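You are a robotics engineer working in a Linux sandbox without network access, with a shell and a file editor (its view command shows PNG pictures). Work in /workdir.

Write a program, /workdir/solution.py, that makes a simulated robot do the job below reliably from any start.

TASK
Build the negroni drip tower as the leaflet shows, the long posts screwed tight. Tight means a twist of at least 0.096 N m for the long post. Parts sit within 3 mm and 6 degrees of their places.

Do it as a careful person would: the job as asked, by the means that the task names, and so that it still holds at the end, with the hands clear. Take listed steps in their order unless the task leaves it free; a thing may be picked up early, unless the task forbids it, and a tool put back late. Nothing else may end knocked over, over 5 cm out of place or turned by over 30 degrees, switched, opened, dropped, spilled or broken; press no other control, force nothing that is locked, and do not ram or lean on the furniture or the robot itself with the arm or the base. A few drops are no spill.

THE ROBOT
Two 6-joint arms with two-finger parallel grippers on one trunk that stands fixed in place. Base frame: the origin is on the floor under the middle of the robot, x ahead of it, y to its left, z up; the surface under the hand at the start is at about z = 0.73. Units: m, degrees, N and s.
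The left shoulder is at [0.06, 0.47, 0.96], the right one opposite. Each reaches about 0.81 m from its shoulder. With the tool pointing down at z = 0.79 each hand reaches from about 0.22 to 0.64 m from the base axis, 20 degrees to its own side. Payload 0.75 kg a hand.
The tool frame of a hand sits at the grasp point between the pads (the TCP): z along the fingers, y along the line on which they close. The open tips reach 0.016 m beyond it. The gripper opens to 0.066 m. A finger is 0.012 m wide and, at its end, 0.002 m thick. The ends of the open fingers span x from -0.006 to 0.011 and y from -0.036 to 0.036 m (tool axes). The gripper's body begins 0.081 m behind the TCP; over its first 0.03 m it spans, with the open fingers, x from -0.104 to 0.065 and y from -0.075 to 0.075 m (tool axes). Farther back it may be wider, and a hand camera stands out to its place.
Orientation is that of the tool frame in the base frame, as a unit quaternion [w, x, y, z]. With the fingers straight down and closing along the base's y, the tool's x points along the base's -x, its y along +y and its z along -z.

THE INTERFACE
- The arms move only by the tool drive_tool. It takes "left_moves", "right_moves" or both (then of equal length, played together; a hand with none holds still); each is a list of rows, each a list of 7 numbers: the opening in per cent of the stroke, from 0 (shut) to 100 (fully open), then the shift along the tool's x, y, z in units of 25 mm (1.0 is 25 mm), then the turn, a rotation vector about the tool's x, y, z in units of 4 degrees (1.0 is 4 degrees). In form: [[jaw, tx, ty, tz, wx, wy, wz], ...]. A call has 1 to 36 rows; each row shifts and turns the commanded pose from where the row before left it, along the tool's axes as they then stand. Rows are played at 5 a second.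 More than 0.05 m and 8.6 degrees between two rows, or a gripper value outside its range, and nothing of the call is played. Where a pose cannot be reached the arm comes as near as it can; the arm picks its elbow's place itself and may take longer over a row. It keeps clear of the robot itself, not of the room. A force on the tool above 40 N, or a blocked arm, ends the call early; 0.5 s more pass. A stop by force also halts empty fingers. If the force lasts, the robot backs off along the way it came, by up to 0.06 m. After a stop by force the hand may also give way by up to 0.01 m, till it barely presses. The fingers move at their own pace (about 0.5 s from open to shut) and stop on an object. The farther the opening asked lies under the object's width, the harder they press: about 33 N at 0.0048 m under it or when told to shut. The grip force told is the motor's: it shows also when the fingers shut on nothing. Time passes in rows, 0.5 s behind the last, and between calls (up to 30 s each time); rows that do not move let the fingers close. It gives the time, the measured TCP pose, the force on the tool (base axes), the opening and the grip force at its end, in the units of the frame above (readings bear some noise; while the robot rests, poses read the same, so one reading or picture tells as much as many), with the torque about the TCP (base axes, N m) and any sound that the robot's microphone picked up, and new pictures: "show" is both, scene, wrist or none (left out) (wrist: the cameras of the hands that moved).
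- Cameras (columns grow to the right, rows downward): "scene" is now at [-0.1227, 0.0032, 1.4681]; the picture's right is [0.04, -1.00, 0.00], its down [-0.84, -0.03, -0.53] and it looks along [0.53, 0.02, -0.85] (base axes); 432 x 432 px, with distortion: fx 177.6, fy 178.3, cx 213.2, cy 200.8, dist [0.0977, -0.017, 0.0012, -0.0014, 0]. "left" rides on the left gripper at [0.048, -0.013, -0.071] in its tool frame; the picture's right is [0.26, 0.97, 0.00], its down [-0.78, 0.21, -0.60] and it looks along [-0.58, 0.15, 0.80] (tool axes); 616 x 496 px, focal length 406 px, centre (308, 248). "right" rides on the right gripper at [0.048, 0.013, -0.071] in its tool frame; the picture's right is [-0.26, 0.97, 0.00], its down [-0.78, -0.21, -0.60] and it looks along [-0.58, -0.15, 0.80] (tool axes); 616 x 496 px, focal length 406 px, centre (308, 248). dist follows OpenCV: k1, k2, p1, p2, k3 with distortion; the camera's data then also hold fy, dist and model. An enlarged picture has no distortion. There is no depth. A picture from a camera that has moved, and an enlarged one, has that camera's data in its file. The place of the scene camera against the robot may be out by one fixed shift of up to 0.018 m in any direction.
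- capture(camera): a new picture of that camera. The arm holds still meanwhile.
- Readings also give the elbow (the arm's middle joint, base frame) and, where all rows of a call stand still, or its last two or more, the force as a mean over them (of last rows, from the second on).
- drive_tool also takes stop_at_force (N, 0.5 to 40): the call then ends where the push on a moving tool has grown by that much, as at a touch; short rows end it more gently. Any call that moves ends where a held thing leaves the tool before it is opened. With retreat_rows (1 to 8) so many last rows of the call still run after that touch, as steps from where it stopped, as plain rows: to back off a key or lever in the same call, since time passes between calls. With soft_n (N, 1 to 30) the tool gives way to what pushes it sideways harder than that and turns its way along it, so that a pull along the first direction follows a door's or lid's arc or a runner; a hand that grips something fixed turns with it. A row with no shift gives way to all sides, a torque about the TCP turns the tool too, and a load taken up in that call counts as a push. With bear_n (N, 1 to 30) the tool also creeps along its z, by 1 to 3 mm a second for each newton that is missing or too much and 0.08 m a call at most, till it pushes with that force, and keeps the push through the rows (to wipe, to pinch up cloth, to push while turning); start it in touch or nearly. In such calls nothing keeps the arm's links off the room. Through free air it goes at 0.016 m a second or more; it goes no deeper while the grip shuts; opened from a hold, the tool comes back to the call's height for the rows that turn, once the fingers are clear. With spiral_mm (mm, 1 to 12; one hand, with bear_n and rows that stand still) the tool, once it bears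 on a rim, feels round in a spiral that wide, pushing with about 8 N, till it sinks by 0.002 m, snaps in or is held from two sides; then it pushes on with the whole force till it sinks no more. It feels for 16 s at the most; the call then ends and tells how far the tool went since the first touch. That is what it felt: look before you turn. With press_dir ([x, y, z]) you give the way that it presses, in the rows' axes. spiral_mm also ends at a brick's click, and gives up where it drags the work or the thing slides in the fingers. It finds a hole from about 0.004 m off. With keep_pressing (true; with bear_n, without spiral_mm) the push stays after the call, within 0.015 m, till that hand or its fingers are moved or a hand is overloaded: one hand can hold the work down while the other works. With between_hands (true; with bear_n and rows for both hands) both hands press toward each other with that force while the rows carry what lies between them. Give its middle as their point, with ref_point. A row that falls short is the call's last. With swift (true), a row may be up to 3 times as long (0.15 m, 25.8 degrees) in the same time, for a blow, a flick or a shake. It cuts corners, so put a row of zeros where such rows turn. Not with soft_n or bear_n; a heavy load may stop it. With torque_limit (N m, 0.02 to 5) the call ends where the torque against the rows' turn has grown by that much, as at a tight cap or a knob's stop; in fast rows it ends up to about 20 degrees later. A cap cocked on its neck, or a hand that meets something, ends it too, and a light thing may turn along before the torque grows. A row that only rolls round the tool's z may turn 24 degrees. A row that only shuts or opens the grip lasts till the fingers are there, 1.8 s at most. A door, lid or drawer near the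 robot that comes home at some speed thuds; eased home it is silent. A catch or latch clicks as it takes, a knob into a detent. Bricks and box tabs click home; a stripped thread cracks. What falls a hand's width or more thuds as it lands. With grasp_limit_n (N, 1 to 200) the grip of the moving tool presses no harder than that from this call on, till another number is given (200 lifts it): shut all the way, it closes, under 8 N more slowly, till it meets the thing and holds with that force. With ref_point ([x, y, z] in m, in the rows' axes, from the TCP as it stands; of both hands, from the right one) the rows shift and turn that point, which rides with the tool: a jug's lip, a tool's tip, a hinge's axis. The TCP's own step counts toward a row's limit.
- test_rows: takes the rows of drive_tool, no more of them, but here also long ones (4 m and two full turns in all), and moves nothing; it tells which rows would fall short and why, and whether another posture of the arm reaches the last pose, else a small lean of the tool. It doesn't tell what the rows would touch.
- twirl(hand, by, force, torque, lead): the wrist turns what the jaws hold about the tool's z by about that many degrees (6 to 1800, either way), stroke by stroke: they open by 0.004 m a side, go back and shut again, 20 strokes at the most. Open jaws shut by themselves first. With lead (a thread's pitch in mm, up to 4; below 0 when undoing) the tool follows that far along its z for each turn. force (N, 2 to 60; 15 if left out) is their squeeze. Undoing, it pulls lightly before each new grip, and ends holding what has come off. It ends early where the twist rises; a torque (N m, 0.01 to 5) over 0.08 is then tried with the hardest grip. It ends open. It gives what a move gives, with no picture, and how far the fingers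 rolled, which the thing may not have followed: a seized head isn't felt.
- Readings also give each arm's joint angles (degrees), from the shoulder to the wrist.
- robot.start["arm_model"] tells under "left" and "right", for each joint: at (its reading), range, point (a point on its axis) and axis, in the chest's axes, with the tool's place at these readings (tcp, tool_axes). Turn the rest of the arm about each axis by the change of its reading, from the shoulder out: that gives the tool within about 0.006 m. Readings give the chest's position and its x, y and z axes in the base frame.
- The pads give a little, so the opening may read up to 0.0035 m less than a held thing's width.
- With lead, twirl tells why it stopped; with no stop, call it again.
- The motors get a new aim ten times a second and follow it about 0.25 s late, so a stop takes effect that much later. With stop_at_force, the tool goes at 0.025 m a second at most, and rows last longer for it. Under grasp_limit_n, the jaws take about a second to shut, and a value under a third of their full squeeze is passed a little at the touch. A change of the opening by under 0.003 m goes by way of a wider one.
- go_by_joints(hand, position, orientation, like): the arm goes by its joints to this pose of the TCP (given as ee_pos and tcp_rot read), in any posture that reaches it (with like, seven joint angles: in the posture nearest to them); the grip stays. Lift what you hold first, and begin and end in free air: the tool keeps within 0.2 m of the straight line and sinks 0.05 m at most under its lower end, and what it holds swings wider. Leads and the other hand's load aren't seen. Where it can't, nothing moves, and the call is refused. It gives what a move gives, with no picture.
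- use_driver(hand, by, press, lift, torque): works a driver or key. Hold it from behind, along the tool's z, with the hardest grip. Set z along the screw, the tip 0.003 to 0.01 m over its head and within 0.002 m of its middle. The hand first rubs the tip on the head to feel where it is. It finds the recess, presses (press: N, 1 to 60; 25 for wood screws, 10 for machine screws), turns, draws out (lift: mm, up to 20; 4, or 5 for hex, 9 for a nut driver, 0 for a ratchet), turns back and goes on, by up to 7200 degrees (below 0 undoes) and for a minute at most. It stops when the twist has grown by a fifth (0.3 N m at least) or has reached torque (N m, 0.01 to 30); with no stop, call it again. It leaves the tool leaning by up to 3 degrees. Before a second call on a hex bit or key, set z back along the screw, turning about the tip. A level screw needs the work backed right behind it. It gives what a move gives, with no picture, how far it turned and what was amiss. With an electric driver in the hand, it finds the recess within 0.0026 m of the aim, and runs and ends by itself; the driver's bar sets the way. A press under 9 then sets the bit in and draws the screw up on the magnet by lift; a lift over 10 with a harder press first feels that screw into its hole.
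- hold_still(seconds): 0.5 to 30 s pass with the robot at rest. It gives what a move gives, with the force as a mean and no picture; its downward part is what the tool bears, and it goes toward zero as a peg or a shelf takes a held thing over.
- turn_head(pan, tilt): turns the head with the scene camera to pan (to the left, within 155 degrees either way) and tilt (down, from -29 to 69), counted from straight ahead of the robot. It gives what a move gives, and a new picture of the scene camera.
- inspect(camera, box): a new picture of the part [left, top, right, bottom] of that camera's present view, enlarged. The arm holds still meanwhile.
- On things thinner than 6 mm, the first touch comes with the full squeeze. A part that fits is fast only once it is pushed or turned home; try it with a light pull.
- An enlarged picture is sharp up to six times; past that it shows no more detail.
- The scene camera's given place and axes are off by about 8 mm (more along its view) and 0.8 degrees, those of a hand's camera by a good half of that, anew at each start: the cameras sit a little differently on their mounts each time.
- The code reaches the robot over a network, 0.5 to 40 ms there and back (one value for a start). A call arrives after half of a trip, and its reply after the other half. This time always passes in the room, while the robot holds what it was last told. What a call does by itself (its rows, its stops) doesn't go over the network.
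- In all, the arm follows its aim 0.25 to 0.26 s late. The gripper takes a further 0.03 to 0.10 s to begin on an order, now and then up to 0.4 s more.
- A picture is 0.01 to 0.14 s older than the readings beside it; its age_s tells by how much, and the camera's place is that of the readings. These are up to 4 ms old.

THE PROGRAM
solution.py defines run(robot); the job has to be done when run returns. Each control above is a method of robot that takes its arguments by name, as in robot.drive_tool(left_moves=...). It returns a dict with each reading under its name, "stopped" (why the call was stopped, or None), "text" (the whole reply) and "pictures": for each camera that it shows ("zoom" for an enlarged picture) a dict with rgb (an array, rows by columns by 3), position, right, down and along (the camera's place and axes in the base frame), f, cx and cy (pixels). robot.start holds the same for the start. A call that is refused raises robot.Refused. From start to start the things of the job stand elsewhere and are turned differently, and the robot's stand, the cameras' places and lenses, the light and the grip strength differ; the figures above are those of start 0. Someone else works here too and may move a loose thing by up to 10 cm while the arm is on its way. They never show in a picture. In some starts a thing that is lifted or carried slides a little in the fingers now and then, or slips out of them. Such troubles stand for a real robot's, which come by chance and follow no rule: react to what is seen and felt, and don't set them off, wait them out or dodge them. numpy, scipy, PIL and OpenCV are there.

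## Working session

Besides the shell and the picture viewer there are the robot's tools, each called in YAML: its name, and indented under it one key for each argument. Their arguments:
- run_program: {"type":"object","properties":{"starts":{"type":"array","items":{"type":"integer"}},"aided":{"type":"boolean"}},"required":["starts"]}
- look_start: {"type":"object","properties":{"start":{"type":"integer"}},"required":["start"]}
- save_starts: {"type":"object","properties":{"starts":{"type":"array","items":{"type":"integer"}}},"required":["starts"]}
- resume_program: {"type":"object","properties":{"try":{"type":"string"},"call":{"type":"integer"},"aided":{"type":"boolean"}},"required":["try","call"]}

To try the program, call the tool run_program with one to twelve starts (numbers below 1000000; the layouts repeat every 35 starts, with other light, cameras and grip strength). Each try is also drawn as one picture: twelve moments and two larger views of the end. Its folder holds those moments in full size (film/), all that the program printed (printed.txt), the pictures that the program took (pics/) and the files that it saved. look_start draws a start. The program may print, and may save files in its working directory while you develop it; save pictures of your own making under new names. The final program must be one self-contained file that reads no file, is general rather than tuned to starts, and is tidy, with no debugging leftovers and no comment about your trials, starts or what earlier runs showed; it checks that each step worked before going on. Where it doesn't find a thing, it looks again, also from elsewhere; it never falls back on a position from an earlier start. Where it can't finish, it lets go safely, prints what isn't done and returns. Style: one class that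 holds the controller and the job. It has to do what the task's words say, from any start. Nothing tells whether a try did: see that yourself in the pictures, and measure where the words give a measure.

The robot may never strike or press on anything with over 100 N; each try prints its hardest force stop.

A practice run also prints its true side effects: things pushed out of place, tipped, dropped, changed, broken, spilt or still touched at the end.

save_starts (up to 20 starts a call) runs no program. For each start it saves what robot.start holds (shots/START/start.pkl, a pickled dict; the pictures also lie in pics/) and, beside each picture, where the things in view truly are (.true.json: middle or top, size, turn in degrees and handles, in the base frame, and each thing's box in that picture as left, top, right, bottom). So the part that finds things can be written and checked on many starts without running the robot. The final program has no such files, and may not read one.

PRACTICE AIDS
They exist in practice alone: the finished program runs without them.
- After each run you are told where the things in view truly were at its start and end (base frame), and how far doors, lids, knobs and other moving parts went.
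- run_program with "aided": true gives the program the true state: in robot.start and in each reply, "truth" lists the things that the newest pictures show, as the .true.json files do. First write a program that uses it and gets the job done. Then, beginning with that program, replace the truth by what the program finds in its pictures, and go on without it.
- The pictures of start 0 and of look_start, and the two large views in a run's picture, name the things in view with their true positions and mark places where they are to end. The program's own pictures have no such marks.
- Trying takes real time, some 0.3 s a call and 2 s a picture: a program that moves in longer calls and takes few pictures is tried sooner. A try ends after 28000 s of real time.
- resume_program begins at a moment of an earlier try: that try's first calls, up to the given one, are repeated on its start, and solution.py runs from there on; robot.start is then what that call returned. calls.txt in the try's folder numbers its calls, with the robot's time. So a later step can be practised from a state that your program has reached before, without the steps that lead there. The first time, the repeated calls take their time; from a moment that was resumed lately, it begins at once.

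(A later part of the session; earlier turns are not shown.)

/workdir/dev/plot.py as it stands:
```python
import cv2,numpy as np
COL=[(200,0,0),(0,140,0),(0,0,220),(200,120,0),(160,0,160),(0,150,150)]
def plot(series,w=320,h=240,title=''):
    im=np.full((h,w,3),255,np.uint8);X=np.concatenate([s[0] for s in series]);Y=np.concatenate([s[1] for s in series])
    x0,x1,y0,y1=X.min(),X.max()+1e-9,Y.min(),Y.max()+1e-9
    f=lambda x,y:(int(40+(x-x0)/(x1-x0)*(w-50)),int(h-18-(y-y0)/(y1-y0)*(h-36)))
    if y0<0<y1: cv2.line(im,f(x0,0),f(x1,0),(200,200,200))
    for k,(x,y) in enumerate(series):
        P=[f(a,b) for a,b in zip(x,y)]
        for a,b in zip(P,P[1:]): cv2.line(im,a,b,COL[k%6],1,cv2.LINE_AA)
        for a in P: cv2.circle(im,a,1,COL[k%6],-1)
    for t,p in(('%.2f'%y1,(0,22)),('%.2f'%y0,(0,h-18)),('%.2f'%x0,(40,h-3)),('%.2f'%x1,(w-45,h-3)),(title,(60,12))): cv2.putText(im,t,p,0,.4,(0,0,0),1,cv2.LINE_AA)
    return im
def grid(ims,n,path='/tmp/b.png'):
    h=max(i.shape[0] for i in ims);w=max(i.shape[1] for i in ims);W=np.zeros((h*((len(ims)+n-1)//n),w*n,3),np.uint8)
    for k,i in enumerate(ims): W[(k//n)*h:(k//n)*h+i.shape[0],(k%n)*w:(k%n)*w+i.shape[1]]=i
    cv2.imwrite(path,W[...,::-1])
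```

run_program:
  starts: [70,71,72,73,74,75,76,77,78,79]
  aided: true

```text
start 70: the program ran to its end; ended at 3679 s after 914 calls; force stops 0; side effects: none; picture: runs/042_start70/film.png
truly, at the start (base frame, m): tower base middle [0.473, 0.101, 0.743], turned -85.0 degrees; short post middle [0.631, 0.309, 0.801], turned -54.0 degrees; short post middle [0.666, 0.26, 0.801], turned -54.0 degrees; finial middle [0.61, -0.011, 0.743], turned -127.0 degrees; dark shelf middle [0.347, 0.346, 0.749], turned -74.0 degrees; pale shelf middle [0.443, 0.374, 0.749], turned -74.0 degrees; flask middle [0.365, -0.161, 0.763], turned -113.0 degrees; copper funnel middle [0.337, 0.087, 0.746], turned 45.0 degrees; infusion chamber middle [0.458, -0.154, 0.758], turned -106.0 degrees; peel basket middle [0.343, -0.08, 0.748], turned 8.0 degrees; drip spreader middle [0.593, 0.09, 0.738], turned -141.0 degrees; drip valve middle [0.317, -0.379, 0.751], turned 86.0 degrees; reservoir middle [0.61, 0.1, 0.775], turned -167.0 degrees; reservoir lid middle [0.469, -0.413, 0.743], turned 72.0 degrees; long post middle [0.562, 0.406, 0.815], turned 126.0 degrees; long post middle [0.597, 0.358, 0.815], turned 126.0 degrees
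truly, at the end (base frame, m): tower base middle [0.307, 0.061, 0.743], turned -81.0 degrees; short post middle [0.631, 0.309, 0.801], turned -54.0 degrees; short post middle [0.666, 0.26, 0.801], turned -54.0 degrees; finial middle [0.61, -0.011, 0.743], turned -127.0 degrees; dark shelf middle [0.307, 0.06, 0.873], turned -81.0 degrees; pale shelf middle [0.443, 0.374, 0.749], turned -74.0 degrees; flask middle [0.308, 0.061, 0.783], turned 107.0 degrees; copper funnel middle [0.308, 0.061, 0.816], turned 68.0 degrees; infusion chamber middle [0.534, -0.45, 0.754], turned 1.0 degrees; peel basket middle [0.302, 0.064, 0.892], turned -124.0 degrees; drip spreader middle [0.424, 0.208, 0.737], turned 99.0 degrees; drip valve middle [0.317, -0.379, 0.751], turned 86.0 degrees; reservoir middle [0.476, 0.57, 0.76], turned -16.0 degrees; reservoir lid middle [0.469, -0.413, 0.743], turned 72.0 degrees; long post middle [0.317, -0.004, 0.819], turned 65.0 degrees; long post middle [0.297, 0.126, 0.819], turned 87.0 degrees
Not done: basket, spreader, short post 1, short post 2, pale shelf, finial 1, finial 2, valve, reservoir, lid (the basket is not where it was)

start 71: the program ran to its end; ended at 1581 s after 717 calls; force stops 0; side effects: none; picture: runs/042_start71/film.png
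truly, at the start (base frame, m): tower base middle [0.469, 0.07, 0.743], turned -89.0 degrees; short post middle [0.641, 0.263, 0.801], turned -84.0 degrees; finial middle [0.31, 0.062, 0.743], turned -50.0 degrees; short post middle [0.648, 0.203, 0.801], turned -84.0 degrees; finial middle [0.474, -0.091, 0.743], turned -33.0 degrees; dark shelf middle [0.348, 0.29, 0.749], turned -50.0 degrees; pale shelf middle [0.425, 0.353, 0.749], turned -50.0 degrees; flask middle [0.38, -0.108, 0.763], turned 161.0 degrees; copper funnel middle [0.425, -0.424, 0.746], turned -11.0 degrees; infusion chamber middle [0.609, 0.104, 0.758], turned 32.0 degrees; peel basket middle [0.327, -0.021, 0.748], turned -109.0 degrees; drip spreader middle [0.304, -0.176, 0.737], turned -89.0 degrees; drip valve middle [0.293, -0.093, 0.751], turned 163.0 degrees; reservoir middle [0.627, -0.163, 0.757], turned 102.0 degrees; reservoir lid middle [0.337, -0.286, 0.743], turned 135.0 degrees; long post middle [0.628, 0.382, 0.815], turned 96.0 degrees
truly, at the end (base frame, m): tower base middle [0.311, 0.055, 0.743], turned -87.0 degrees; short post middle [0.315, -0.011, 0.927], turned -132.0 degrees; finial middle [0.308, 0.121, 0.977], turned -32.0 degrees; short post middle [0.308, 0.121, 0.927], turned -145.0 degrees; finial middle [0.315, -0.011, 0.977], turned -1.0 degrees; dark shelf middle [0.311, 0.055, 0.873], turned -87.0 degrees; pale shelf middle [0.312, 0.055, 0.959], turned -87.0 degrees; flask middle [0.312, 0.054, 0.783], turned 29.0 degrees; copper funnel middle [0.312, 0.053, 0.816], turned -38.0 degrees; infusion chamber middle [0.311, 0.055, 0.886], turned 3.0 degrees; peel basket middle [0.311, 0.055, 0.905], turned -106.0 degrees; drip spreader middle [0.312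, 0.054, 0.925], turned -146.0 degrees; drip valve middle [0.306, 0.055, 0.967], turned -87.0 degrees; reservoir middle [0.311, 0.055, 1.004], turned -161.0 degrees; reservoir lid middle [0.312, 0.055, 1.04], turned 63.0 degrees; long post middle [0.314, -0.011, 0.819], turned 62.0 degrees
The tower is built.

start 72: the program ran to its end; ended at 1312 s after 637 calls; force stops 0; side effects: tower high is still touched; picture: runs/042_start72/film.png
truly, at the start (base frame, m): tower base middle [0.46, -0.105, 0.743], turned -82.0 degrees; short post middle [0.561, 0.181, 0.801], turned -80.0 degrees; finial middle [0.337, -0.203, 0.743], turned -166.0 degrees; short post middle [0.571, 0.122, 0.801], turned -80.0 degrees; finial middle [0.63, 0.042, 0.743], turned -73.0 degrees; dark shelf middle [0.349, 0.181, 0.749], turned -97.0 degrees; pale shelf middle [0.449, 0.169, 0.749], turned -97.0 degrees; flask middle [0.602, -0.173, 0.763], turned -132.0 degrees; copper funnel middle [0.337, -0.248, 0.746], turned -176.0 degrees; infusion chamber middle [0.438, -0.278, 0.758], turned -9.0 degrees; peel basket middle [0.332, 0.019, 0.748], turned 139.0 degrees; drip spreader middle [0.444, -0.388, 0.737], turned 156.0 degrees; drip valve middle [0.536, -0.58, 0.751], turned 5.0 degrees; reservoir middle [0.442, -0.368, 0.775], turned 46.0 degrees; reservoir lid middle [0.334, -0.342, 0.743], turned 120.0 degrees; long post middle [0.541, 0.299, 0.815], turned 100.0 degrees
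truly, at the end (base frame, m): tower base middle [0.31, -0.028, 0.743], turned -84.0 degrees; short post middle [0.317, -0.094, 0.927], turned -118.0 degrees; finial middle [0.337, -0.203, 0.743], turned -166.0 degrees; short post middle [0.303, 0.038, 0.927], turned -98.0 degrees; finial middle [0.63, 0.042, 0.743], turned -73.0 degrees; dark shelf middle [0.31, -0.029, 0.873], turned -84.0 degrees; pale shelf middle [0.314, -0.031, 1.001], turned -84.0 degrees; flask middle [0.31, -0.027, 0.783], turned -141.0 degrees; copper funnel middle [0.31, -0.028, 0.816], turned -171.0 degrees; infusion chamber middle [0.31, -0.028, 0.886], turned 9.0 degrees; peel basket middle [0.31, -0.028, 0.905], turned 176.0 degrees; drip spreader middle [0.309, -0.027, 0.925], turned -158.0 degrees; drip valve middle [0.536, -0.58, 0.751], turned 5.0 degrees; reservoir middle [0.428, -0.229, 0.76], turned 61.0 degrees; reservoir lid middle [0.334, -0.342, 0.743], turned 120.0 degrees; long post middle [0.317, -0.094, 0.819], turned 45.0 degrees
The hands are not clear: there is no place to put the pale shelf down
Not done: pale shelf, finial 1, finial 2, valve, reservoir, lid (there is no place to put the pale shelf down)

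start 73: the program ran to its end; ended at 1762 s after 842 calls; force stops 0; side effects: none; picture: runs/042_start73/film.png
truly, at the start (base frame, m): tower base middle [0.518, 0.064, 0.743], turned 31.0 degrees; short post middle [0.577, 0.304, 0.801], turned -116.0 degrees; finial middle [0.351, 0.059, 0.743], turned 15.0 degrees; short post middle [0.551, 0.25, 0.801], turned -116.0 degrees; finial middle [0.399, -0.126, 0.743], turned -2.0 degrees; dark shelf middle [0.293, 0.313, 0.749], turned -82.0 degrees; pale shelf middle [0.392, 0.327, 0.749], turned -82.0 degrees; flask middle [0.334, -0.105, 0.763], turned -155.0 degrees; copper funnel middle [0.616, -0.235, 0.746], turned 17.0 degrees; infusion chamber middle [0.473, -0.206, 0.758], turned 28.0 degrees; peel basket middle [0.331, 0.127, 0.748], turned 99.0 degrees; drip spreader middle [0.411, -0.416, 0.737], turned -173.0 degrees; drip valve middle [0.558, -0.436, 0.751], turned -175.0 degrees; reservoir middle [0.515, -0.108, 0.773], turned 68.0 degrees; reservoir lid middle [0.348, -0.226, 0.743], turned 96.0 degrees; long post middle [0.63, 0.412, 0.815], turned 64.0 degrees
truly, at the end (base frame, m): tower base middle [0.376, 0.049, 0.743], turned 34.0 degrees; short post middle [0.322, 0.012, 0.927], turned -131.0 degrees; finial middle [0.431, 0.086, 0.977], turned -11.0 degrees; short post middle [0.431, 0.086, 0.927], turned -87.0 degrees; finial middle [0.322, 0.012, 0.977], turned 2.0 degrees; dark shelf middle [0.377, 0.05, 0.873], turned 34.0 degrees; pale shelf middle [0.377, 0.05, 0.959], turned -146.0 degrees; flask middle [0.376, 0.049, 0.783], turned -151.0 degrees; copper funnel middle [0.376, 0.05, 0.816], turned 124.0 degrees; infusion chamber middle [0.377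, 0.05, 0.886], turned 89.0 degrees; peel basket middle [0.378, 0.05, 0.905], turned 86.0 degrees; drip spreader middle [0.378, 0.05, 0.925], turned 146.0 degrees; drip valve middle [0.38, 0.046, 0.967], turned 34.0 degrees; reservoir middle [0.377, 0.05, 1.004], turned 72.0 degrees; reservoir lid middle [0.378, 0.05, 1.04], turned -6.0 degrees; long post middle [0.322, 0.012, 0.819], turned -2.0 degrees
The tower is built.

start 74: the program ran to its end; ended at 1570 s after 727 calls; force stops 1, the hardest at 40 N; side effects: none; picture: runs/042_start74/film.png
truly, at the start (base frame, m): tower base middle [0.42, -0.1, 0.743], turned -90.0 degrees; short post middle [0.487, 0.147, 0.801], turned -87.0 degrees; finial middle [0.572, -0.087, 0.743], turned 91.0 degrees; short post middle [0.491, 0.087, 0.801], turned -87.0 degrees; finial middle [0.386, -0.285, 0.743], turned -138.0 degrees; dark shelf middle [0.293, 0.17, 0.749], turned -99.0 degrees; pale shelf middle [0.392, 0.155, 0.749], turned -99.0 degrees; flask middle [0.404, -0.394, 0.763], turned -101.0 degrees; copper funnel middle [0.513, -0.007, 0.746], turned 84.0 degrees; infusion chamber middle [0.281, -0.041, 0.758], turned 121.0 degrees; peel basket middle [0.283, -0.244, 0.748], turned -4.0 degrees; drip spreader middle [0.552, -0.589, 0.737], turned -75.0 degrees; drip valve middle [0.331, -0.428, 0.751], turned 87.0 degrees; reservoir middle [0.525, -0.186, 0.76], turned -95.0 degrees; reservoir lid middle [0.356, -0.617, 0.743], turned 85.0 degrees; long post middle [0.481, 0.267, 0.815], turned 93.0 degrees
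truly, at the end (base frame, m): tower base middle [0.28, -0.048, 0.743], turned -93.0 degrees; short post middle [0.276, -0.114, 0.927], turned -131.0 degrees; finial middle [0.276, -0.114, 0.977], turned 147.0 degrees; short post middle [0.283, 0.018, 0.927], turned -109.0 degrees; finial middle [0.283, 0.017, 0.977], turned -66.0 degrees; dark shelf middle [0.28, -0.048, 0.873], turned -93.0 degrees; pale shelf middle [0.28, -0.048, 0.959], turned -93.0 degrees; flask middle [0.28, -0.047, 0.783], turned -63.0 degrees; copper funnel middle [0.28, -0.047, 0.816], turned 39.0 degrees; infusion chamber middle [0.28, -0.048, 0.886], turned 100.0 degrees; peel basket middle [0.281, -0.048, 0.905], turned 9.0 degrees; drip spreader middle [0.281, -0.049, 0.925], turned 11.0 degrees; drip valve middle [0.274, -0.048, 0.967], turned -93.0 degrees; reservoir middle [0.28, -0.049, 1.004], turned -69.0 degrees; reservoir lid middle [0.279, -0.049, 1.04], turned -129.0 degrees; long post middle [0.276, -0.114, 0.819], turned 43.0 degrees
The tower is built.

start 75: the program ran to its end; ended at 1213 s after 545 calls; force stops 0; side effects: tower long0 is still touched; picture: runs/042_start75/film.png
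truly, at the start (base frame, m): tower base middle [0.475, 0.049, 0.743], turned -89.0 degrees; short post middle [0.668, 0.222, 0.801], turned -85.0 degrees; finial middle [0.303, 0.08, 0.743], turned -2.0 degrees; short post middle [0.673, 0.162, 0.801], turned -85.0 degrees; finial middle [0.334, 0.133, 0.743], turned -145.0 degrees; dark shelf middle [0.407, 0.344, 0.749], turned -84.0 degrees; pale shelf middle [0.506, 0.355, 0.749], turned -84.0 degrees; flask middle [0.339, -0.041, 0.763], turned -59.0 degrees; copper funnel middle [0.527, -0.089, 0.746], turned 136.0 degrees; infusion chamber middle [0.295, -0.344, 0.758], turned 83.0 degrees; peel basket middle [0.298, -0.133, 0.748], turned -106.0 degrees; drip spreader middle [0.6, -0.405, 0.737], turned 174.0 degrees; drip valve middle [0.423, -0.255, 0.751], turned 74.0 degrees; reservoir middle [0.415, -0.137, 0.76], turned 88.0 degrees; reservoir lid middle [0.444, -0.419, 0.743], turned 163.0 degrees; long post middle [0.658, 0.341, 0.815], turned 95.0 degrees
truly, at the end (base frame, m): tower base middle [0.311, 0.033, 0.743], turned -88.0 degrees; short post middle [0.668, 0.222, 0.801], turned -85.0 degrees; finial middle [0.47, 0.482, 0.743], turned 58.0 degrees; short post middle [0.673, 0.162, 0.801], turned -85.0 degrees; finial middle [0.392, 0.2, 0.743], turned -129.0 degrees; dark shelf middle [0.407, 0.344, 0.749], turned -84.0 degrees; pale shelf middle [0.506, 0.355, 0.749], turned -84.0 degrees; flask middle [0.455, 0.569, 0.763], turned 46.0 degrees; copper funnel middle [0.527, -0.089, 0.746], turned 136.0 degrees; infusion chamber middle [0.295, -0.344, 0.758], turned 83.0 degrees; peel basket middle [0.298, -0.133, 0.748], turned -106.0 degrees; drip spreader middle [0.6, -0.405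, 0.737], turned 174.0 degrees; drip valve middle [0.423, -0.255, 0.751], turned 74.0 degrees; reservoir middle [0.415, -0.137, 0.76], turned 88.0 degrees; reservoir lid middle [0.444, -0.419, 0.743], turned 163.0 degrees; long post middle [0.339, 0.224, 0.806], turned 35.0 degrees
The hands are not clear: it found no way there; nothing moved
Not done: long post 2, flask, funnel, dark shelf, chamber, basket, spreader, short post 1, short post 2, pale shelf, finial 1, finial 2, valve, reservoir, lid (it found no way there; nothing moved)

start 76: the program ran to its end; ended at 1554 s after 704 calls; force stops 0; side effects: none; picture: runs/042_start76/film.png
truly, at the start (base frame, m): tower base middle [0.532, 0.113, 0.743], turned -89.0 degrees; short post middle [0.685, 0.244, 0.801], turned -86.0 degrees; finial middle [0.334, 0.084, 0.743], turned -161.0 degrees; short post middle [0.689, 0.184, 0.801], turned -86.0 degrees; finial middle [0.376, 0.092, 0.743], turned -63.0 degrees; dark shelf middle [0.417, 0.368, 0.749], turned -58.0 degrees; pale shelf middle [0.502, 0.421, 0.749], turned -58.0 degrees; flask middle [0.639, 0.111, 0.763], turned 88.0 degrees; copper funnel middle [0.482, -0.198, 0.746], turned 155.0 degrees; infusion chamber middle [0.453, -0.102, 0.758], turned 130.0 degrees; peel basket middle [0.403, -0.365, 0.748], turned -24.0 degrees; drip spreader middle [0.397, -0.183, 0.737], turned -56.0 degrees; drip valve middle [0.538, -0.4, 0.751], turned -16.0 degrees; reservoir middle [0.639, 0.006, 0.76], turned -3.0 degrees; reservoir lid middle [0.368, -0.001, 0.743], turned 138.0 degrees; long post middle [0.676, 0.363, 0.815], turned 94.0 degrees
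truly, at the end (base frame, m): tower base middle [0.351, 0.015, 0.743], turned -86.0 degrees; short post middle [0.355, -0.051, 0.927], turned -146.0 degrees; finial middle [0.346, 0.081, 0.977], turned 137.0 degrees; short post middle [0.346, 0.081, 0.927], turned -145.0 degrees; finial middle [0.355, -0.051, 0.977], turned -28.0 degrees; dark shelf middle [0.35, 0.014, 0.873], turned -86.0 degrees; pale shelf middle [0.351, 0.014, 0.959], turned -86.0 degrees; flask middle [0.351, 0.015, 0.783], turned 121.0 degrees; copper funnel middle [0.351, 0.016, 0.816], turned 174.0 degrees; infusion chamber middle [0.35, 0.014, 0.886], turned 103.0 degrees; peel basket middle [0.351, 0.014, 0.905], turned -37.0 degrees; drip spreader middle [0.351, 0.014, 0.925], turned -67.0 degrees; drip valve middle [0.345, 0.015, 0.967], turned -88.0 degrees; reservoir middle [0.35, 0.015, 1.004], turned -74.0 degrees; reservoir lid middle [0.35, 0.014, 1.04], turned 7.0 degrees; long post middle [0.355, -0.051, 0.819], turned 48.0 degrees
The tower is built.

start 77: the program ran to its end; ended at 1532 s after 707 calls; force stops 0; side effects: none; picture: runs/042_start77/film.png
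truly, at the start (base frame, m): tower base middle [0.546, 0.127, 0.743], turned 178.0 degrees; short post middle [0.625, 0.343, 0.801], turned -76.0 degrees; finial middle [0.527, -0.007, 0.743], turned -127.0 degrees; short post middle [0.64, 0.284, 0.801], turned -76.0 degrees; finial middle [0.34, -0.09, 0.743], turned 165.0 degrees; dark shelf middle [0.406, 0.351, 0.749], turned -85.0 degrees; pale shelf middle [0.506, 0.361, 0.749], turned -85.0 degrees; flask middle [0.307, -0.292, 0.763], turned 3.0 degrees; copper funnel middle [0.375, 0.087, 0.746], turned -45.0 degrees; infusion chamber middle [0.447, -0.181, 0.758], turned 78.0 degrees; peel basket middle [0.399, -0.392, 0.748], turned 101.0 degrees; drip spreader middle [0.333, -0.192, 0.737], turned -93.0 degrees; drip valve middle [0.301, 0.116, 0.751], turned -144.0 degrees; reservoir middle [0.555, -0.389, 0.756], turned 167.0 degrees; reservoir lid middle [0.455, -0.002, 0.743], turned 123.0 degrees; long post middle [0.596, 0.459, 0.815], turned 104.0 degrees
truly, at the end (base frame, m): tower base middle [0.334, 0.046, 0.743], turned 179.0 degrees; finial middle [0.4, 0.045, 0.977], turned -98.0 degrees; short post middle [0.268, 0.048, 0.927], turned -104.0 degrees; finial middle [0.268, 0.048, 0.977], turned -151.0 degrees; dark shelf middle [0.334, 0.046, 0.873], turned -1.0 degrees; pale shelf middle [0.334, 0.046, 0.959], turned -2.0 degrees; flask middle [0.333, 0.046, 0.783], turned -58.0 degrees; infusion chamber middle [0.334, 0.046, 0.886], turned 91.0 degrees; peel basket middle [0.334, 0.046, 0.905], turned 77.0 degrees; drip valve middle [0.334, 0.051, 0.967], turned 178.0 degrees; reservoir middle [0.333, 0.046, 1.004], turned -32.0 degrees; reservoir lid middle [0.333, 0.046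, 1.04], turned 78.0 degrees; long post middle [0.268, 0.048, 0.819], turned -19.0 degrees; shelf rest middle [0.456, 0.356, 0.737], turned -85.0 degrees; valve block middle [0.43, -0.28, 0.744], turned -90.0 degrees
The tower is built.

start 78: the program ran to its end; ended at 1482 s after 648 calls; force stops 0; side effects: none; picture: runs/042_start78/film.png
truly, at the start (base frame, m): tower base middle [0.362, 0.069, 0.743], turned 117.0 degrees; short post middle [0.681, 0.269, 0.801], turned -77.0 degrees; finial middle [0.298, -0.127, 0.743], turned -177.0 degrees; short post middle [0.694, 0.211, 0.801], turned -77.0 degrees; finial middle [0.562, 0.154, 0.743], turned 177.0 degrees; dark shelf middle [0.458, 0.334, 0.749], turned -102.0 degrees; pale shelf middle [0.556, 0.314, 0.749], turned -102.0 degrees; flask middle [0.417, -0.109, 0.763], turned 166.0 degrees; copper funnel middle [0.618, -0.36, 0.746], turned -87.0 degrees; infusion chamber middle [0.417, -0.203, 0.758], turned 142.0 degrees; peel basket middle [0.649, 0.062, 0.748], turned 130.0 degrees; drip spreader middle [0.333, -0.239, 0.737], turned -67.0 degrees; drip valve middle [0.623, -0.236, 0.751], turned -61.0 degrees; reservoir middle [0.263, -0.28, 0.757], turned -40.0 degrees; reservoir lid middle [0.303, -0.378, 0.743], turned 101.0 degrees; long post middle [0.654, 0.386, 0.815], turned 103.0 degrees
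truly, at the end (base frame, m): tower base middle [0.332, 0.015, 0.743], turned 117.0 degrees; short post middle [0.362, -0.044, 0.927], turned -122.0 degrees; finial middle [0.302, 0.073, 0.977], turned -116.0 degrees; short post middle [0.302, 0.073, 0.927], turned -139.0 degrees; finial middle [0.362, -0.044, 0.977], turned 145.0 degrees; dark shelf middle [0.333, 0.014, 0.873], turned -63.0 degrees; pale shelf middle [0.333, 0.014, 0.959], turned -63.0 degrees; flask middle [0.333, 0.015, 0.783], turned -122.0 degrees; copper funnel middle [0.333, 0.016, 0.816], turned -14.0 degrees; infusion chamber middle [0.333, 0.015, 0.886], turned 165.0 degrees; peel basket middle [0.333, 0.014, 0.905], turned 71.0 degrees; drip spreader middle [0.332, 0.013, 0.925], turned 24.0 degrees; drip valve middle [0.338, 0.016, 0.967], turned 119.0 degrees; reservoir middle [0.333, 0.014, 1.004], turned -78.0 degrees; reservoir lid middle [0.332, 0.013, 1.04], turned -111.0 degrees; long post middle [0.362, -0.044, 0.819], turned 52.0 degrees
The tower is built.

start 79: the program ran to its end; ended at 1855 s after 800 calls; force stops 0; side effects: none; picture: runs/042_start79/film.png
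truly, at the start (base frame, m): tower base middle [0.383, 0.005, 0.743], turned -83.0 degrees; short post middle [0.588, 0.213, 0.801], turned -72.0 degrees; short post middle [0.606, 0.156, 0.801], turned -72.0 degrees; dark shelf middle [0.348, 0.228, 0.749], turned -89.0 degrees; pale shelf middle [0.448, 0.23, 0.749], turned -89.0 degrees; flask middle [0.375, -0.169, 0.763], turned 85.0 degrees; copper funnel middle [0.537, -0.065, 0.746], turned 37.0 degrees; infusion chamber middle [0.386, -0.276, 0.758], turned -26.0 degrees; peel basket middle [0.279, -0.184, 0.748], turned -7.0 degrees; drip spreader middle [0.341, -0.498, 0.737], turned 58.0 degrees; drip valve middle [0.34, -0.405, 0.746], turned 124.0 degrees; reservoir middle [0.576, -0.375, 0.755], turned 154.0 degrees; reservoir lid middle [0.24, -0.429, 0.743], turned -31.0 degrees; long post middle [0.551, 0.327, 0.815], turned 108.0 degrees; long post middle [0.57, 0.27, 0.815], turned 108.0 degrees; shelf rest middle [0.398, 0.229, 0.737], turned -89.0 degrees
truly, at the end (base frame, m): tower base middle [0.35, 0.019, 0.743], turned -82.0 degrees; short post middle [0.359, -0.046, 0.927], turned -131.0 degrees; finial middle [0.359, -0.046, 0.977], turned 137.0 degrees; short post middle [0.341, 0.084, 0.927], turned -104.0 degrees; finial middle [0.341, 0.084, 0.977], turned -147.0 degrees; dark shelf middle [0.35, 0.019, 0.873], turned -82.0 degrees; pale shelf middle [0.35, 0.019, 0.959], turned -82.0 degrees; flask middle [0.35, 0.019, 0.783], turned 94.0 degrees; copper funnel middle [0.351, 0.019, 0.816], turned 0.0 degrees; infusion chamber middle [0.35, 0.019, 0.886], turned 89.0 degrees; peel basket middle [0.35, 0.019, 0.905], turned -69.0 degrees; drip spreader middle [0.349, 0.019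, 0.925], turned -100.0 degrees; drip valve middle [0.345, 0.018, 0.967], turned -82.0 degrees; reservoir middle [0.35, 0.019, 1.004], turned -70.0 degrees; reservoir lid middle [0.35, 0.02, 1.04], turned -98.0 degrees; long post middle [0.359, -0.046, 0.819], turned 65.0 degrees
The tower is built.
```

```bash
cd /workdir && for k in 70 71 72 73 74 75 76 77 78 79; do echo == $k; grep -n "^!!\|^END\|^OFF\|misfit\|CALL" runs/042_start$k/log.txt | grep -v "torque grew" | head -16 | cut -c1-220; done
```

```text
== 70
454:  CALL 374 drive_tool | stopped in row 19 (right hand): the held thing left the tool; the commanded pose is now the measured one | right joints allow a turn about the tool's z of: [190.0, -150.0] | stopped in row 19 
455:!! call 374 install['chamber'] Failure the right arm was stopped: stopped in row 19 (right hand): the held thing left the tool; the commanded pose is now the measured one ['install', 'place', 'hover', 'carry_low', 't
601:  CALL 479 drive_tool | stopped in row 8 (right hand): the held thing left the tool; the commanded pose is now the measured one | right joints allow a turn about the tool's z of: [280.0, -60.0] | stopped in row 8 (ri
602:!! call 479 install['basket'] Failure the right arm was stopped: stopped in row 8 (right hand): the held thing left the tool; the commanded pose is now the measured one ['install', 'place', 'hover', 'travel', 'follow
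821:!! call 611 install['basket'] Failure there is no way to bring the basket to its place ['install']
888:!! call 664 relocate['basket'] Failure the basket is not where it was ['relocate', 'set_aside', 'miss']
1106:!! call 811 pick['basket'] Failure the basket is not where it was ['pick', 'look_before', 'miss']
1164:!! call 845 install['basket'] Failure there is no way to bring the basket to its place ['install']
1258:!! call 907 check_seat['basket'] Failure the basket is not where it was ['check_seat', 'miss']
1264:END calls 912 pics 334 cpu 1608 wall 3564 undone ['basket', 'spreader', 'short post 1', 'short post 2', 'pale shelf', 'finial 1', 'finial 2', 'valve', 'reservoir', 'lid'] MB 363
1265:OFF ['finial[-324  258 -234] t0 y0(old)', 'short post[-128  359 -126] t0 y0', 'short post[ -74  386 -126] t0 y0', 'finial[  53  288 -234] t0 y0', 'pale shelf[-288  183 -210] t0 y7', 'chamber[ 540  144 -132] t90 y0',
== 71
913:END calls 715 pics 200 cpu 125 wall 1445 undone [] MB 379
914:OFF ['funnel[2 1 0] t0 y0', 'valve[ 0 -5  0] t0 y-90']
== 72
806:!! call 621 install['pale shelf'] Failure the pale shelf does not go into its place ['install', 'place']
809:!! call 623 put_down['pale shelf'] Failure there is no place to put the pale shelf down ['put_down']
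812:!! call 625 put_down['pale shelf'] Failure there is no place to put the pale shelf down ['put_down']
815:!! call 627 put_down['pale shelf'] Failure there is no place to put the pale shelf down ['put_down']
818:!! call 629 put_down['pale shelf'] Failure there is no place to put the pale shelf down ['put_down']
821:!! call 631 put_down['pale shelf'] Failure there is no place to put the pale shelf down ['put_down']
824:!! call 633 put_down['pale shelf'] Failure there is no place to put the pale shelf down ['put_down']
827:!! call 635 put_down['pale shelf'] Failure there is no place to put the pale shelf down ['put_down']
831:END calls 635 pics 174 cpu 108 wall 1285 undone ['pale shelf', 'finial 1', 'finial 2', 'valve', 'reservoir', 'lid'] MB 376
832:OFF ['long post[0 6 5] t0 y0(old)', 'finial[ 111    9 -234] t0 y0', 'finial[  30  326 -234] t0 y0', 'pale shelf[ 3  4 42] t1 y0', 'valve[ 573  167 -216] t0 y-1', 'reservoir[ 212   96 -244] t0 y0', 'lid[ 315   -9 -298
== 73
807:!! call 624 pick['valve'] Failure the valve is not where it was ['pick', 'grip', 'miss']
834:!! call 648 pick['valve'] Failure the valve is not where it was ['pick', 'look_before', 'miss']
1121:END calls 840 pics 259 cpu 171 wall 1700 undone [] MB 378
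1122:OFF ['basket[2 0 0] t0 y0', 'spreader[2 0 0] t0 y0', 'valve[ 2 -5  0] t0 y-90', 'lid[2 0 0] t0 y0']
== 74
351:  CALL 286 drive_tool | stopped in row 1 (right hand): the held thing left the tool; the commanded pose is now the measured one | right joints allow a turn about the tool's z of: [170.0, -180.0] | stopped in row 1 (r
352:!! call 286 install['flask'] Failure the right arm was stopped: stopped in row 1 (right hand): the held thing left the tool; the commanded pose is now the measured one ['install', 'place', 'hover', 'hand_view', 'hand
451:  CALL 357 drive_tool | stopped in row 6 (left hand): the force on the tool passed its limit at 40 N (the readings are from after the stop); the commanded pose is now the measured one | left joints allow a turn about
452:!! call 357 pick['dark shelf'] Failure the left arm was stopped: stopped in row 6 (left hand): the force on the tool passed its limit at 40 N (the readings are from after the stop); the commanded pose is now the meas
484:  CALL 382 drive_tool | stopped in row 7 (left hand): the held thing left the tool; the commanded pose is now the measured one | left joints allow a turn about the tool's z of: [110.0, -230.0] | stops so far: 1, the 
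485:!! call 382 pick['dark shelf'] Failure the left arm was stopped: stopped in row 7 (left hand): the held thing left the tool; the commanded pose is now the measured one ['pick', 'slide', 'follow', 'follow', 'drive', '
934:END calls 725 pics 220 cpu 160 wall 1480 undone [] MB 381
935:OFF ['valve[ 0 -6  0] t0 y-90']
== 75
347:!! call 236 install['long post 1'] Failure the long post 1 does not go into its place ['install', 'place']
381:!! call 257 put_down['long post 1'] Failure the long post 1 is not where it was ['put_down', 'set_aside', 'miss']
503:!! call 357 pick['long post 2'] Failure the long post 2 is not where it was ['pick', 'look_before', 'miss']
743:!! call 494 install['long post 2'] Failure the long post 2 does not go into its place ['install', 'place']
785:  CALL 520 drive_tool | None | left hand out of reach, approached as far as the arm can: row 2 (row 2: the arm would meet the robot's body; short by 0.007 m and 1.0 degrees) | left joints allow a turn about the tool'
794:  CALL 525 drive_tool | None | left hand out of reach, approached as far as the arm can: row 2 (row 2: the arm would meet the robot's body; short by 0.007 m and 1.0 degrees) | left joints allow a turn about the tool'
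802:  CALL 529 drive_tool | None | left hand out of reach, approached as far as the arm can: row 1 (row 1: the arm would meet the robot's body; short by 0.004 m and 3.0 degrees) | left joints allow a turn about the tool'
804:  CALL 530 drive_tool | None | left hand out of reach, approached as far as the arm can: row 1 (row 1: the arm would meet the robot's body; short by 0.003 m and 3.0 degrees) | left joints allow a turn about the tool'
812:  CALL 534 drive_tool | None | left hand out of reach, approached as far as the arm can: row 1 (row 1: the arm would meet the robot's body; short by 0.005 m and 3.0 degrees) | left joints allow a turn about the tool'
814:  CALL 535 drive_tool | None | left hand out of reach, approached as far as the arm can: row 1 (row 1: the arm would meet the robot's body; short by 0.005 m and 3.0 degrees) | left joints allow a turn about the tool'
820:!! call 537 put_down['long post 2'] Failure the long post 2 does not go into its place ['put_down', 'set_aside', 'place']
822:!! call 538 withdraw[] Refused it found no way there; nothing moved ['withdraw', 'renew_command', 'call', '_answer']
824:!! call 539 withdraw[] Refused it found no way there; nothing moved ['withdraw', 'renew_command', 'call', '_answer']
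826:!! call 540 withdraw[] Refused it found no way there; nothing moved ['withdraw', 'renew_command', 'call', '_answer']
830:END calls 540 pics 181 cpu 232 wall 1174 undone ['long post 2', 'flask', 'funnel', 'dark shelf', 'chamber', 'basket', 'spreader', 'short post 1', 'short post 2', 'pale shelf', 'finial 1', 'finial 2', 'valve', 'reserv
831:OFF ['long post[-127   37  -14] t176 y0(old)', 'short post[-110  363 -126] t0 y0', 'finial[-377  175 -234] t0 y0', 'short post[ -50  366 -126] t0 y0', 'finial[ -98   87 -234] t0 y0', 'dark shelf[-307  107 -124] t0 y4
== 76
165:!! call 98 pick['finial 2'] Failure the finial 2 is not where it was ['pick', 'look_before', 'miss']
901:END calls 702 pics 215 cpu 135 wall 1432 undone [] MB 379
902:OFF ['long post[-1  2 13] t1 y0(old)', 'valve[ 0 -6  0] t0 y88']
== 77
892:END calls 705 pics 200 cpu 107 wall 1394 undone [] MB 370
893:OFF ['valve[ 0 -5  0] t0 y89']
== 78
474:!! call 384 pick['spreader'] Failure the spreader is not where it was ['pick', 'look_before', 'miss']
717:  misfit valve 1.04 [0.4 0.1 -0.5 y-94 t0.9]
807:END calls 646 pics 187 cpu 125 wall 1403 undone [] MB 360
808:OFF ['spreader[-2  1  0] t0 y0', 'valve[-2 -6  0] t0 y-88', 'lid[-2  1  0] t0 y0']
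== 79
392:  misfit flask 0.87 [-0.4 -0.5 2.2 y-90 t0.2]
393:  misfit flask 0.87 [-0.4 -0.5 2.2 y-90 t0.2]
436:  CALL 348 drive_tool | stopped in row 7 (left hand): the held thing left the tool; the commanded pose is now the measured one | left joints allow a turn about the tool's z of: [130.0, -220.0] | stopped in row 7 (lef
437:!! call 348 pick['dark shelf'] Failure the left arm was stopped: stopped in row 7 (left hand): the held thing left the tool; the commanded pose is now the measured one ['pick', 'slide', 'follow', 'follow', 'drive', '
719:!! call 549 check_seat['short post 1'] Failure the short post 1 is not where it was ['check_seat', 'miss']
1019:END calls 798 pics 238 cpu 196 wall 1679 undone [] MB 368
1020:OFF ['valve[ 0 -5  0] t0 y-90']
```

```bash
cd /workdir && grep -n "site\|dragged\|label" runs/042_start75/log.txt | cut -c1-200; sed -n 262,348p runs/042_start75/log.txt | cut -c1-170
```

```text
130:  label 1 base [487  32 743] err[ 12 -17   0] t0/0 dyaw-1.2
134:  site [487.3 32.3 730.0 y90 t0.2] [316.0 24.0 730.0 y90 t0.2]
226:  dragged base [326  29 743] err[ 12 -10   0] t0/0 dyaw-1.2 site [316.0 24.0 730.0 y90 t0.2]
431:  site [326.3 25.5 730.1 y93 t0.2] [326.3 25.5 730.1 y93 t0.2]
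  see 181 left base:0.97/0.3
  go 182 l 2 q [63 33 83 -2 41 13] err [-0.61  0.14  0.48] 0.36 F [ 1.1 -1.5  3.2] gap 19.4
  go 183 l 1 q [63 33 83 -2 41 13] err [-0.27  0.72 -1.74] 0.16 F [-4.4  8.   0. ] gap 19.4
  go 184 l 1 q [63 33 83 -2 40 13] err [-0.2   0.51 -0.64] 0.15 F [-4.4  8.5  0.6] gap 19.4
  go 185 l 1 q [63 33 83 -2 40 13] err [-0.12  0.31 -0.05] 0.15 F [-4.6  8.1  0.1] gap 19.4
  go 186 l 16 q [63 34 84 -3 39 13] err [ 2.86 -4.39  9.79] 1.58 F [-3.2  7.4  7.9] gap 19.4
  see 187 left longpost1:0.65/0.1
  see 187 left longpost1:0.95/4.2
  slid 187 long post 1 [-0.8 -1.9 104.2 y-120 t154.1]
  lower 187 long post 1 9.1
  go 188 l 2 q [63 32 82 -2 40 13] err [-0.3  -2.77 -0.02] 0.45 F [ 2.2 -3.1 -5.4] gap 19.4
  see 189 left longpost1:0.95/0.1
  see 189 left base:1.00/0.2
  go 190 l 2 q [64 31 86 -4 37 15] err [ 0.41 -1.11  0.29] 0.64 F [  6.  -11.7  -3.5] gap 19.4
  see 191 left longpost1:0.96/0.0
  see 191 left base:1.00/0.6
  go 192 l 2 q [64 31 86 -4 36 15] err [-0.74  0.15 -2.62] 0.37 F [ 1.7 -2.5  2.2] gap 19.4
  go 193 l 1 q [64 31 86 -4 35 15] err [-0.71  0.23 -0.73] 0.31 F [-0.1  0.4  1.7] gap 19.4
  go 194 l 16 q [63 33 87 -5 34 15] err [ 2.91 -4.79 10.19] 1.43 F [-4.1  8.2  5.8] gap 19.4
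  see 195 left longpost1:0.69/0.1
  see 195 left longpost1:0.87/2.5
  slid 195 long post 1 [-0.5 -1.2 104.7 y-120 t153.2]
  go 196 l 16 q [63 33 86 -5 33 15] err [ 3.14 -3.74  9.64] 1.47 F [-3.8  8.6  6.9] gap 19.4
  see 197 left longpost1:0.81/0.5
  see 197 left longpost1:0.93/3.2
  slid 197 long post 1 [-1.0 -2.2 104.0 y-120 t150.9]
  lower 197 long post 1 9.2
  go 198 l 2 q [63 32 85 -4 35 14] err [ 0.11 -0.97  1.06] 0.50 F [ 0.5 -1.1 -6.6] gap 19.4
  see 199 left longpost1:0.93/0.0
  see 199 left longpost1:0.98/0.2
  go 200 l 4 q [63 29 90 -6 31 16] err [1.61 0.42 0.2 ] 0.22 F [  7.  -10.2  -3.7] gap 19.4
  see 201 left longpost1:0.94/0.0
  see 201 left base:1.00/0.3
  go 202 l 2 q [63 30 90 -6 30 16] err [-1.33  0.39 -1.48] 0.23 F [-2.6  4.   1. ] gap 19.4
  go 203 l 1 q [63 30 90 -6 30 16] err [-0.19 -0.43  1.3 ] 0.16 F [-2.8  7.7  1.4] gap 19.4
  go 204 l 16 q [63 31 91 -7 28 17] err [ 3.12 -5.06 10.51] 1.64 F [-3.9  8.4  8. ] gap 19.4
  see 205 left longpost1:0.64/0.1
  see 205 left longpost1:0.93/4.1
  slid 205 long post 1 [-1.2 -2.6 103.9 y-120 t148.4]
  go 206 l 16 q [64 31 92 -9 25 19] err [ 2.89 -5.38 10.44] 1.68 F [-2.7  5.8  5.7] gap 19.4
  see 207 left longpost1:0.81/0.7
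  see 207 left longpost1:0.96/3.2
  slid 207 long post 1 [-1.4 -2.9 103.8 y-120 t146.4]
  lower 207 long post 1 9.5
  go 208 l 2 q [64 29 91 -8 26 18] err [ 0.29 -0.47  1.72] 0.60 F [ 0.5 -1.  -6.4] gap 19.4
  see 209 left longpost1:0.95/0.0
  go 210 l 3 q [ 64  28  94 -10  24  21] err [ 0.51 -1.56  1.6 ] 0.28 F [  5.6 -11.5  -3.4] gap 19.4
  see 211 left longpost1:0.95/0.0
  go 212 l 2 q [ 64  28  94 -11  23  21] err [-0.27  0.67 -0.85] 0.24 F [0.  0.1 3. ] gap 19.4
  go 213 l 1 q [ 64  29  95 -11  23  21] err [-0.83 -0.35 -1.06] 0.50 F [-4.1  7.7  1.2] gap 19.4
  go 214 l 1 q [ 64  29  95 -11  23  21] err [-0.46 -0.46  0.13] 0.27 F [-2.1  6.5  1.7] gap 19.4
  go 215 l 1 q [ 64  29  95 -11  23  21] err [-0.38 -0.67  0.33] 0.23 F [-2.2  7.   2.6] gap 19.4
  go 216 l 1 q [ 64  29  95 -11  23  21] err [-0.39 -1.27  0.72] 0.23 F [-1.9  6.5  1.3] gap 19.4
  go 217 l 16 q [ 64  30  95 -12  21  22] err [ 4.21 -4.47 10.85] 1.64 F [-2.9  8.3  8. ] gap 19.4
  see 218 left longpost1:0.66/0.1
  see 218 left longpost1:0.96/4.1
  slid 218 long post 1 [-1.4 -3.0 103.8 y-120 t144.1]
  lower 218 long post 1 9.7
  go 219 l 2 q [ 64  28  94 -10  23  21] err [ 0.17 -0.17 -0.4 ] 0.56 F [ 0.2  0.1 -5.6] gap 19.4
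  see 220 left longpost1:0.93/0.0
  see 220 left longpost1:0.97/0.1
  go 221 l 2 q [ 64  27  96 -12  21  23] err [ 1.46 -0.64  0.62] 0.24 F [  5.3 -10.3  -2.7] gap 19.4
  see 222 left longpost1:0.96/0.0
  go 223 l 2 q [ 64  28  96 -13  20  23] err [-0.32  0.4  -0.92] 0.28 F [ 0.7 -1.5  2.1] gap 19.4
  go 224 l 1 q [ 64  28  96 -13  20  24] err [-0.18  0.28 -0.64] 0.17 F [ 1.5 -1.   3.5] gap 19.4
  go 225 l 16 q [ 64  30  97 -15  18  25] err [ 3.49 -4.13 10.98] 1.63 F [-2.7  5.8  6.7] gap 19.4
  see 226 left longpost1:0.64/0.1
  see 226 left longpost1:0.92/4.4
  slid 226 long post 1 [-1.5 -3.1 104.2 y-120 t141.6]
  lower 226 long post 1 9.4
  go 227 l 2 q [ 64  28  96 -14  19  24] err [0.24 0.13 0.93] 0.57 F [ 0.2 -0.2 -7.1] gap 19.4
  see 228 left longpost1:0.91/0.0
  see 228 left longpost1:0.95/0.7
  go 229 l 3 q [ 64  26  99 -17  17  27] err [1.41 0.99 0.71] 0.21 F [  6.  -10.5  -3.8] gap 19.4
  see 230 left longpost1:0.92/0.0
  see 230 left longpost1:0.98/1.2
  go 231 l 2 q [ 64  27  99 -18  16  29] err [-0.33  0.02  1.17] 0.27 F [ 0.8 -1.4  3.5] gap 19.4
  go 232 l 1 q [ 64  27  99 -18  16  29] err [1.12 0.4  0.15] 0.16 F [ 0.3 -1.4  2.8] gap 19.4
  go 233 l 1 q [ 64  27  99 -19  15  29] err [-0.41 -0.41  0.35] 0.11 F [ 0.3 -1.   3.4] gap 19.4
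  go 234 l 16 q [ 64  29  99 -21  14  31] err [ 1.95 -3.41 10.09] 1.54 F [-1.5  2.  10.7] gap 19.4
  see 235 left longpost1:0.55/0.1
  see 235 left longpost1:0.93/6.1
  slid 235 long post 1 [-1.9 -3.7 103.5 y-120 t137.9]
  lower 235 long post 1 9.6
  go 236 l 2 q [ 64  27  99 -18  15  28] err [ 2.17 -1.19 -1.4 ] 0.19 F [ 0.   0.6 -6.8] gap 19.4
!! call 236 install['long post 1'] Failure the long post 1 does not go into its place ['install', 'place']
withdraw[] call 236 t=595.7 cpu=109
```

```bash
cd /workdir && sed -n 228,262p runs/042_start75/log.txt | cut -c1-170; sed -n 131,133p runs/042_start75/log.txt; grep -A3 "^left off" runs/042_start75/log.txt | tail -3; cat dev/ov.py; OMP_NUM_THREADS=1 python3 dev/ov.py 042_start75 181 187 191 195
```

```text
  go 158 l 24 q [  9  38  66  10  55 -16] err [-0.48 -0.7   3.14] 0.14 F [ 1.4 -0.2  2.8] gap 35.6
  see 159 left longpost1:0.70/6.1
  see 159 left rack:0.49/0.0 longpost2:0.18/0.0 shortpost1:0.16/0.0 shortpost2:0.11/0.0
  go 160 l 3 q [  9  40  66  10  53 -16] err [-0.61 -1.52 -0.88] 0.46 F [-12.2   1.6   1. ] gap 35.6
  go 161 l 5 q [  9  45  63  10  51 -16] err [-0.41  1.62  0.34] 0.40 F [-11.    2.3   1.9] gap 35.6
  go 162 l 1 q [  9  45  63  10  51 -16] err [-0.32  1.04  0.04] 0.31 F [-12.9   1.8   1.4] gap 35.6
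  go 163 l 1 q [  9  45  63  10  51 -16] err [-0.12  0.24 -0.27] 0.24 F [-12.6   1.9   0.1] gap 35.6
  go 165 l 6 q [  9  43  60  10  56 -15] err [1.07 0.24 1.18] 0.51 F [-0.3  0.3 -6.6] gap 19.4
  held left tilt 20 gap 19.4 cost 1
  see 166 left longpost1:0.97/1.4
  go 167 l 32 q [63 31 81 -2 46 12] err [-0.3  -0.76 -1.66] 0.46 F [ 0.6 -1.5  3.6] gap 19.4
  see 168 left longpost1:0.96/0.1
  see 168 left base:0.64/0.9
  see 168 left base:0.95/5.1
  go 169 l 2 q [63 33 81 -2 45 12] err [2.07 0.01 0.59] 0.38 F [-4.9  9.2  0.3] gap 19.4
  see 170 left longpost1:0.95/0.0
  see 170 left base:1.00/0.1
  go 171 l 2 q [63 33 81 -2 44 13] err [ 1.96 -0.14  2.74] 0.41 F [ 0.1 -1.6  3. ] gap 19.4
  go 172 l 1 q [63 34 81 -2 44 13] err [ 0.89 -0.06  1.13] 0.32 F [ 1.7 -1.9  3.2] gap 19.4
  go 173 l 1 q [63 34 81 -2 43 13] err [-0.14  0.53 -0.27] 0.36 F [ 0.8 -1.1  2.2] gap 19.4
  go 174 l 1 q [63 34 81 -2 43 13] err [ 0.35  0.43 -0.88] 0.44 F [-3.7  7.5  1.6] gap 19.4
  go 175 l 1 q [63 34 81 -2 43 13] err [ 1.03 -0.68  0.12] 0.17 F [  6.4 -11.6  -3.5] gap 19.4
  go 176 l 16 q [63 35 82 -2 42 13] err [ 2.13 -4.47  9.86] 1.44 F [-3.9  8.4  7.9] gap 19.4
  see 177 left longpost1:0.61/0.1
  see 177 left longpost1:0.87/4.1
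  slid 177 long post 1 [-0.1 -0.5 104.7 y-120 t157.3]
  lower 177 long post 1 8.5
  go 178 l 2 q [63 33 80 -2 44 12] err [-0.79 -0.57 -1.91] 0.29 F [ 0.5 -1.8 -6.4] gap 19.4
  see 179 left longpost1:0.92/0.1
  see 179 left longpost1:0.96/1.3
  see 179 left base:1.00/0.5
  go 180 l 2 q [63 32 82 -2 42 13] err [-0.52 -0.46 -0.81] 0.20 F [  6.9 -12.4  -2.5] gap 19.4
  see 181 left longpost1:0.88/0.0
  see 181 left longpost1:0.87/0.1
  see 181 left base:0.97/0.3
left off [ 2.23  0.27 -1.53 -3.58  1.45 -1.13] stand [0.93 1.23] [20.5  -3.37  6.88] mount [0.44 0.2  0.17] [-0.02 -9.71  2.79]
right off [ 1.19  0.65 -0.13 -7.27  0.51 -2.5 ] stand [-0.39 -0.53] [ 4.17 -4.38  1.14] mount [0.19 0.24 0.16] [-2.87 -3.15  9.97]
scene [ 0.2  -0.15  0.56] [-3.34  0.54 -6.45]
right off [ 1.1   0.63 -0.16 -7.27  0.54 -2.52] stand [-0.4  -0.52] [ 3.51 -3.72  0.95] mount [0.21 0.24 0.16] [-2.93 -3.08  9.99]
scene [ 0.24 -0.17  0.62] [-2.92  1.11 -6.01]
END calls 540 pics 181 cpu 232 wall 1174 undone ['long post 2', 'flask', 'funnel', 'dark shelf', 'chamber', 'basket', 'spreader', 'short post 1', 'short post 2', 'pale shelf', 'finial 1', 'finial 2', 'valve', 'reservoir', 'lid'] MB 388
# ov.py RUN_START call[b] ... : overlays after (or b: before) the fit -> /tmp/b.png
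exec(open('/workdir/dev/vl.py').read())
from plot import grid
ims=[]
for k in sys.argv[2:]:
    b,v=vload(f"{sys.argv[1]}/vw/{int(k.rstrip('br')):04d}*.pkl",k[-1] not in 'br')
    im=draw(b,v,[n for n in b.known() if b.in_view(v,n) and k[-1]!='r']);cv2.putText(im,k,(5,18),0,.6,(255,255,0),2);ims.append(im)
grid(ims,3 if len(ims)!=4 else 2)
```

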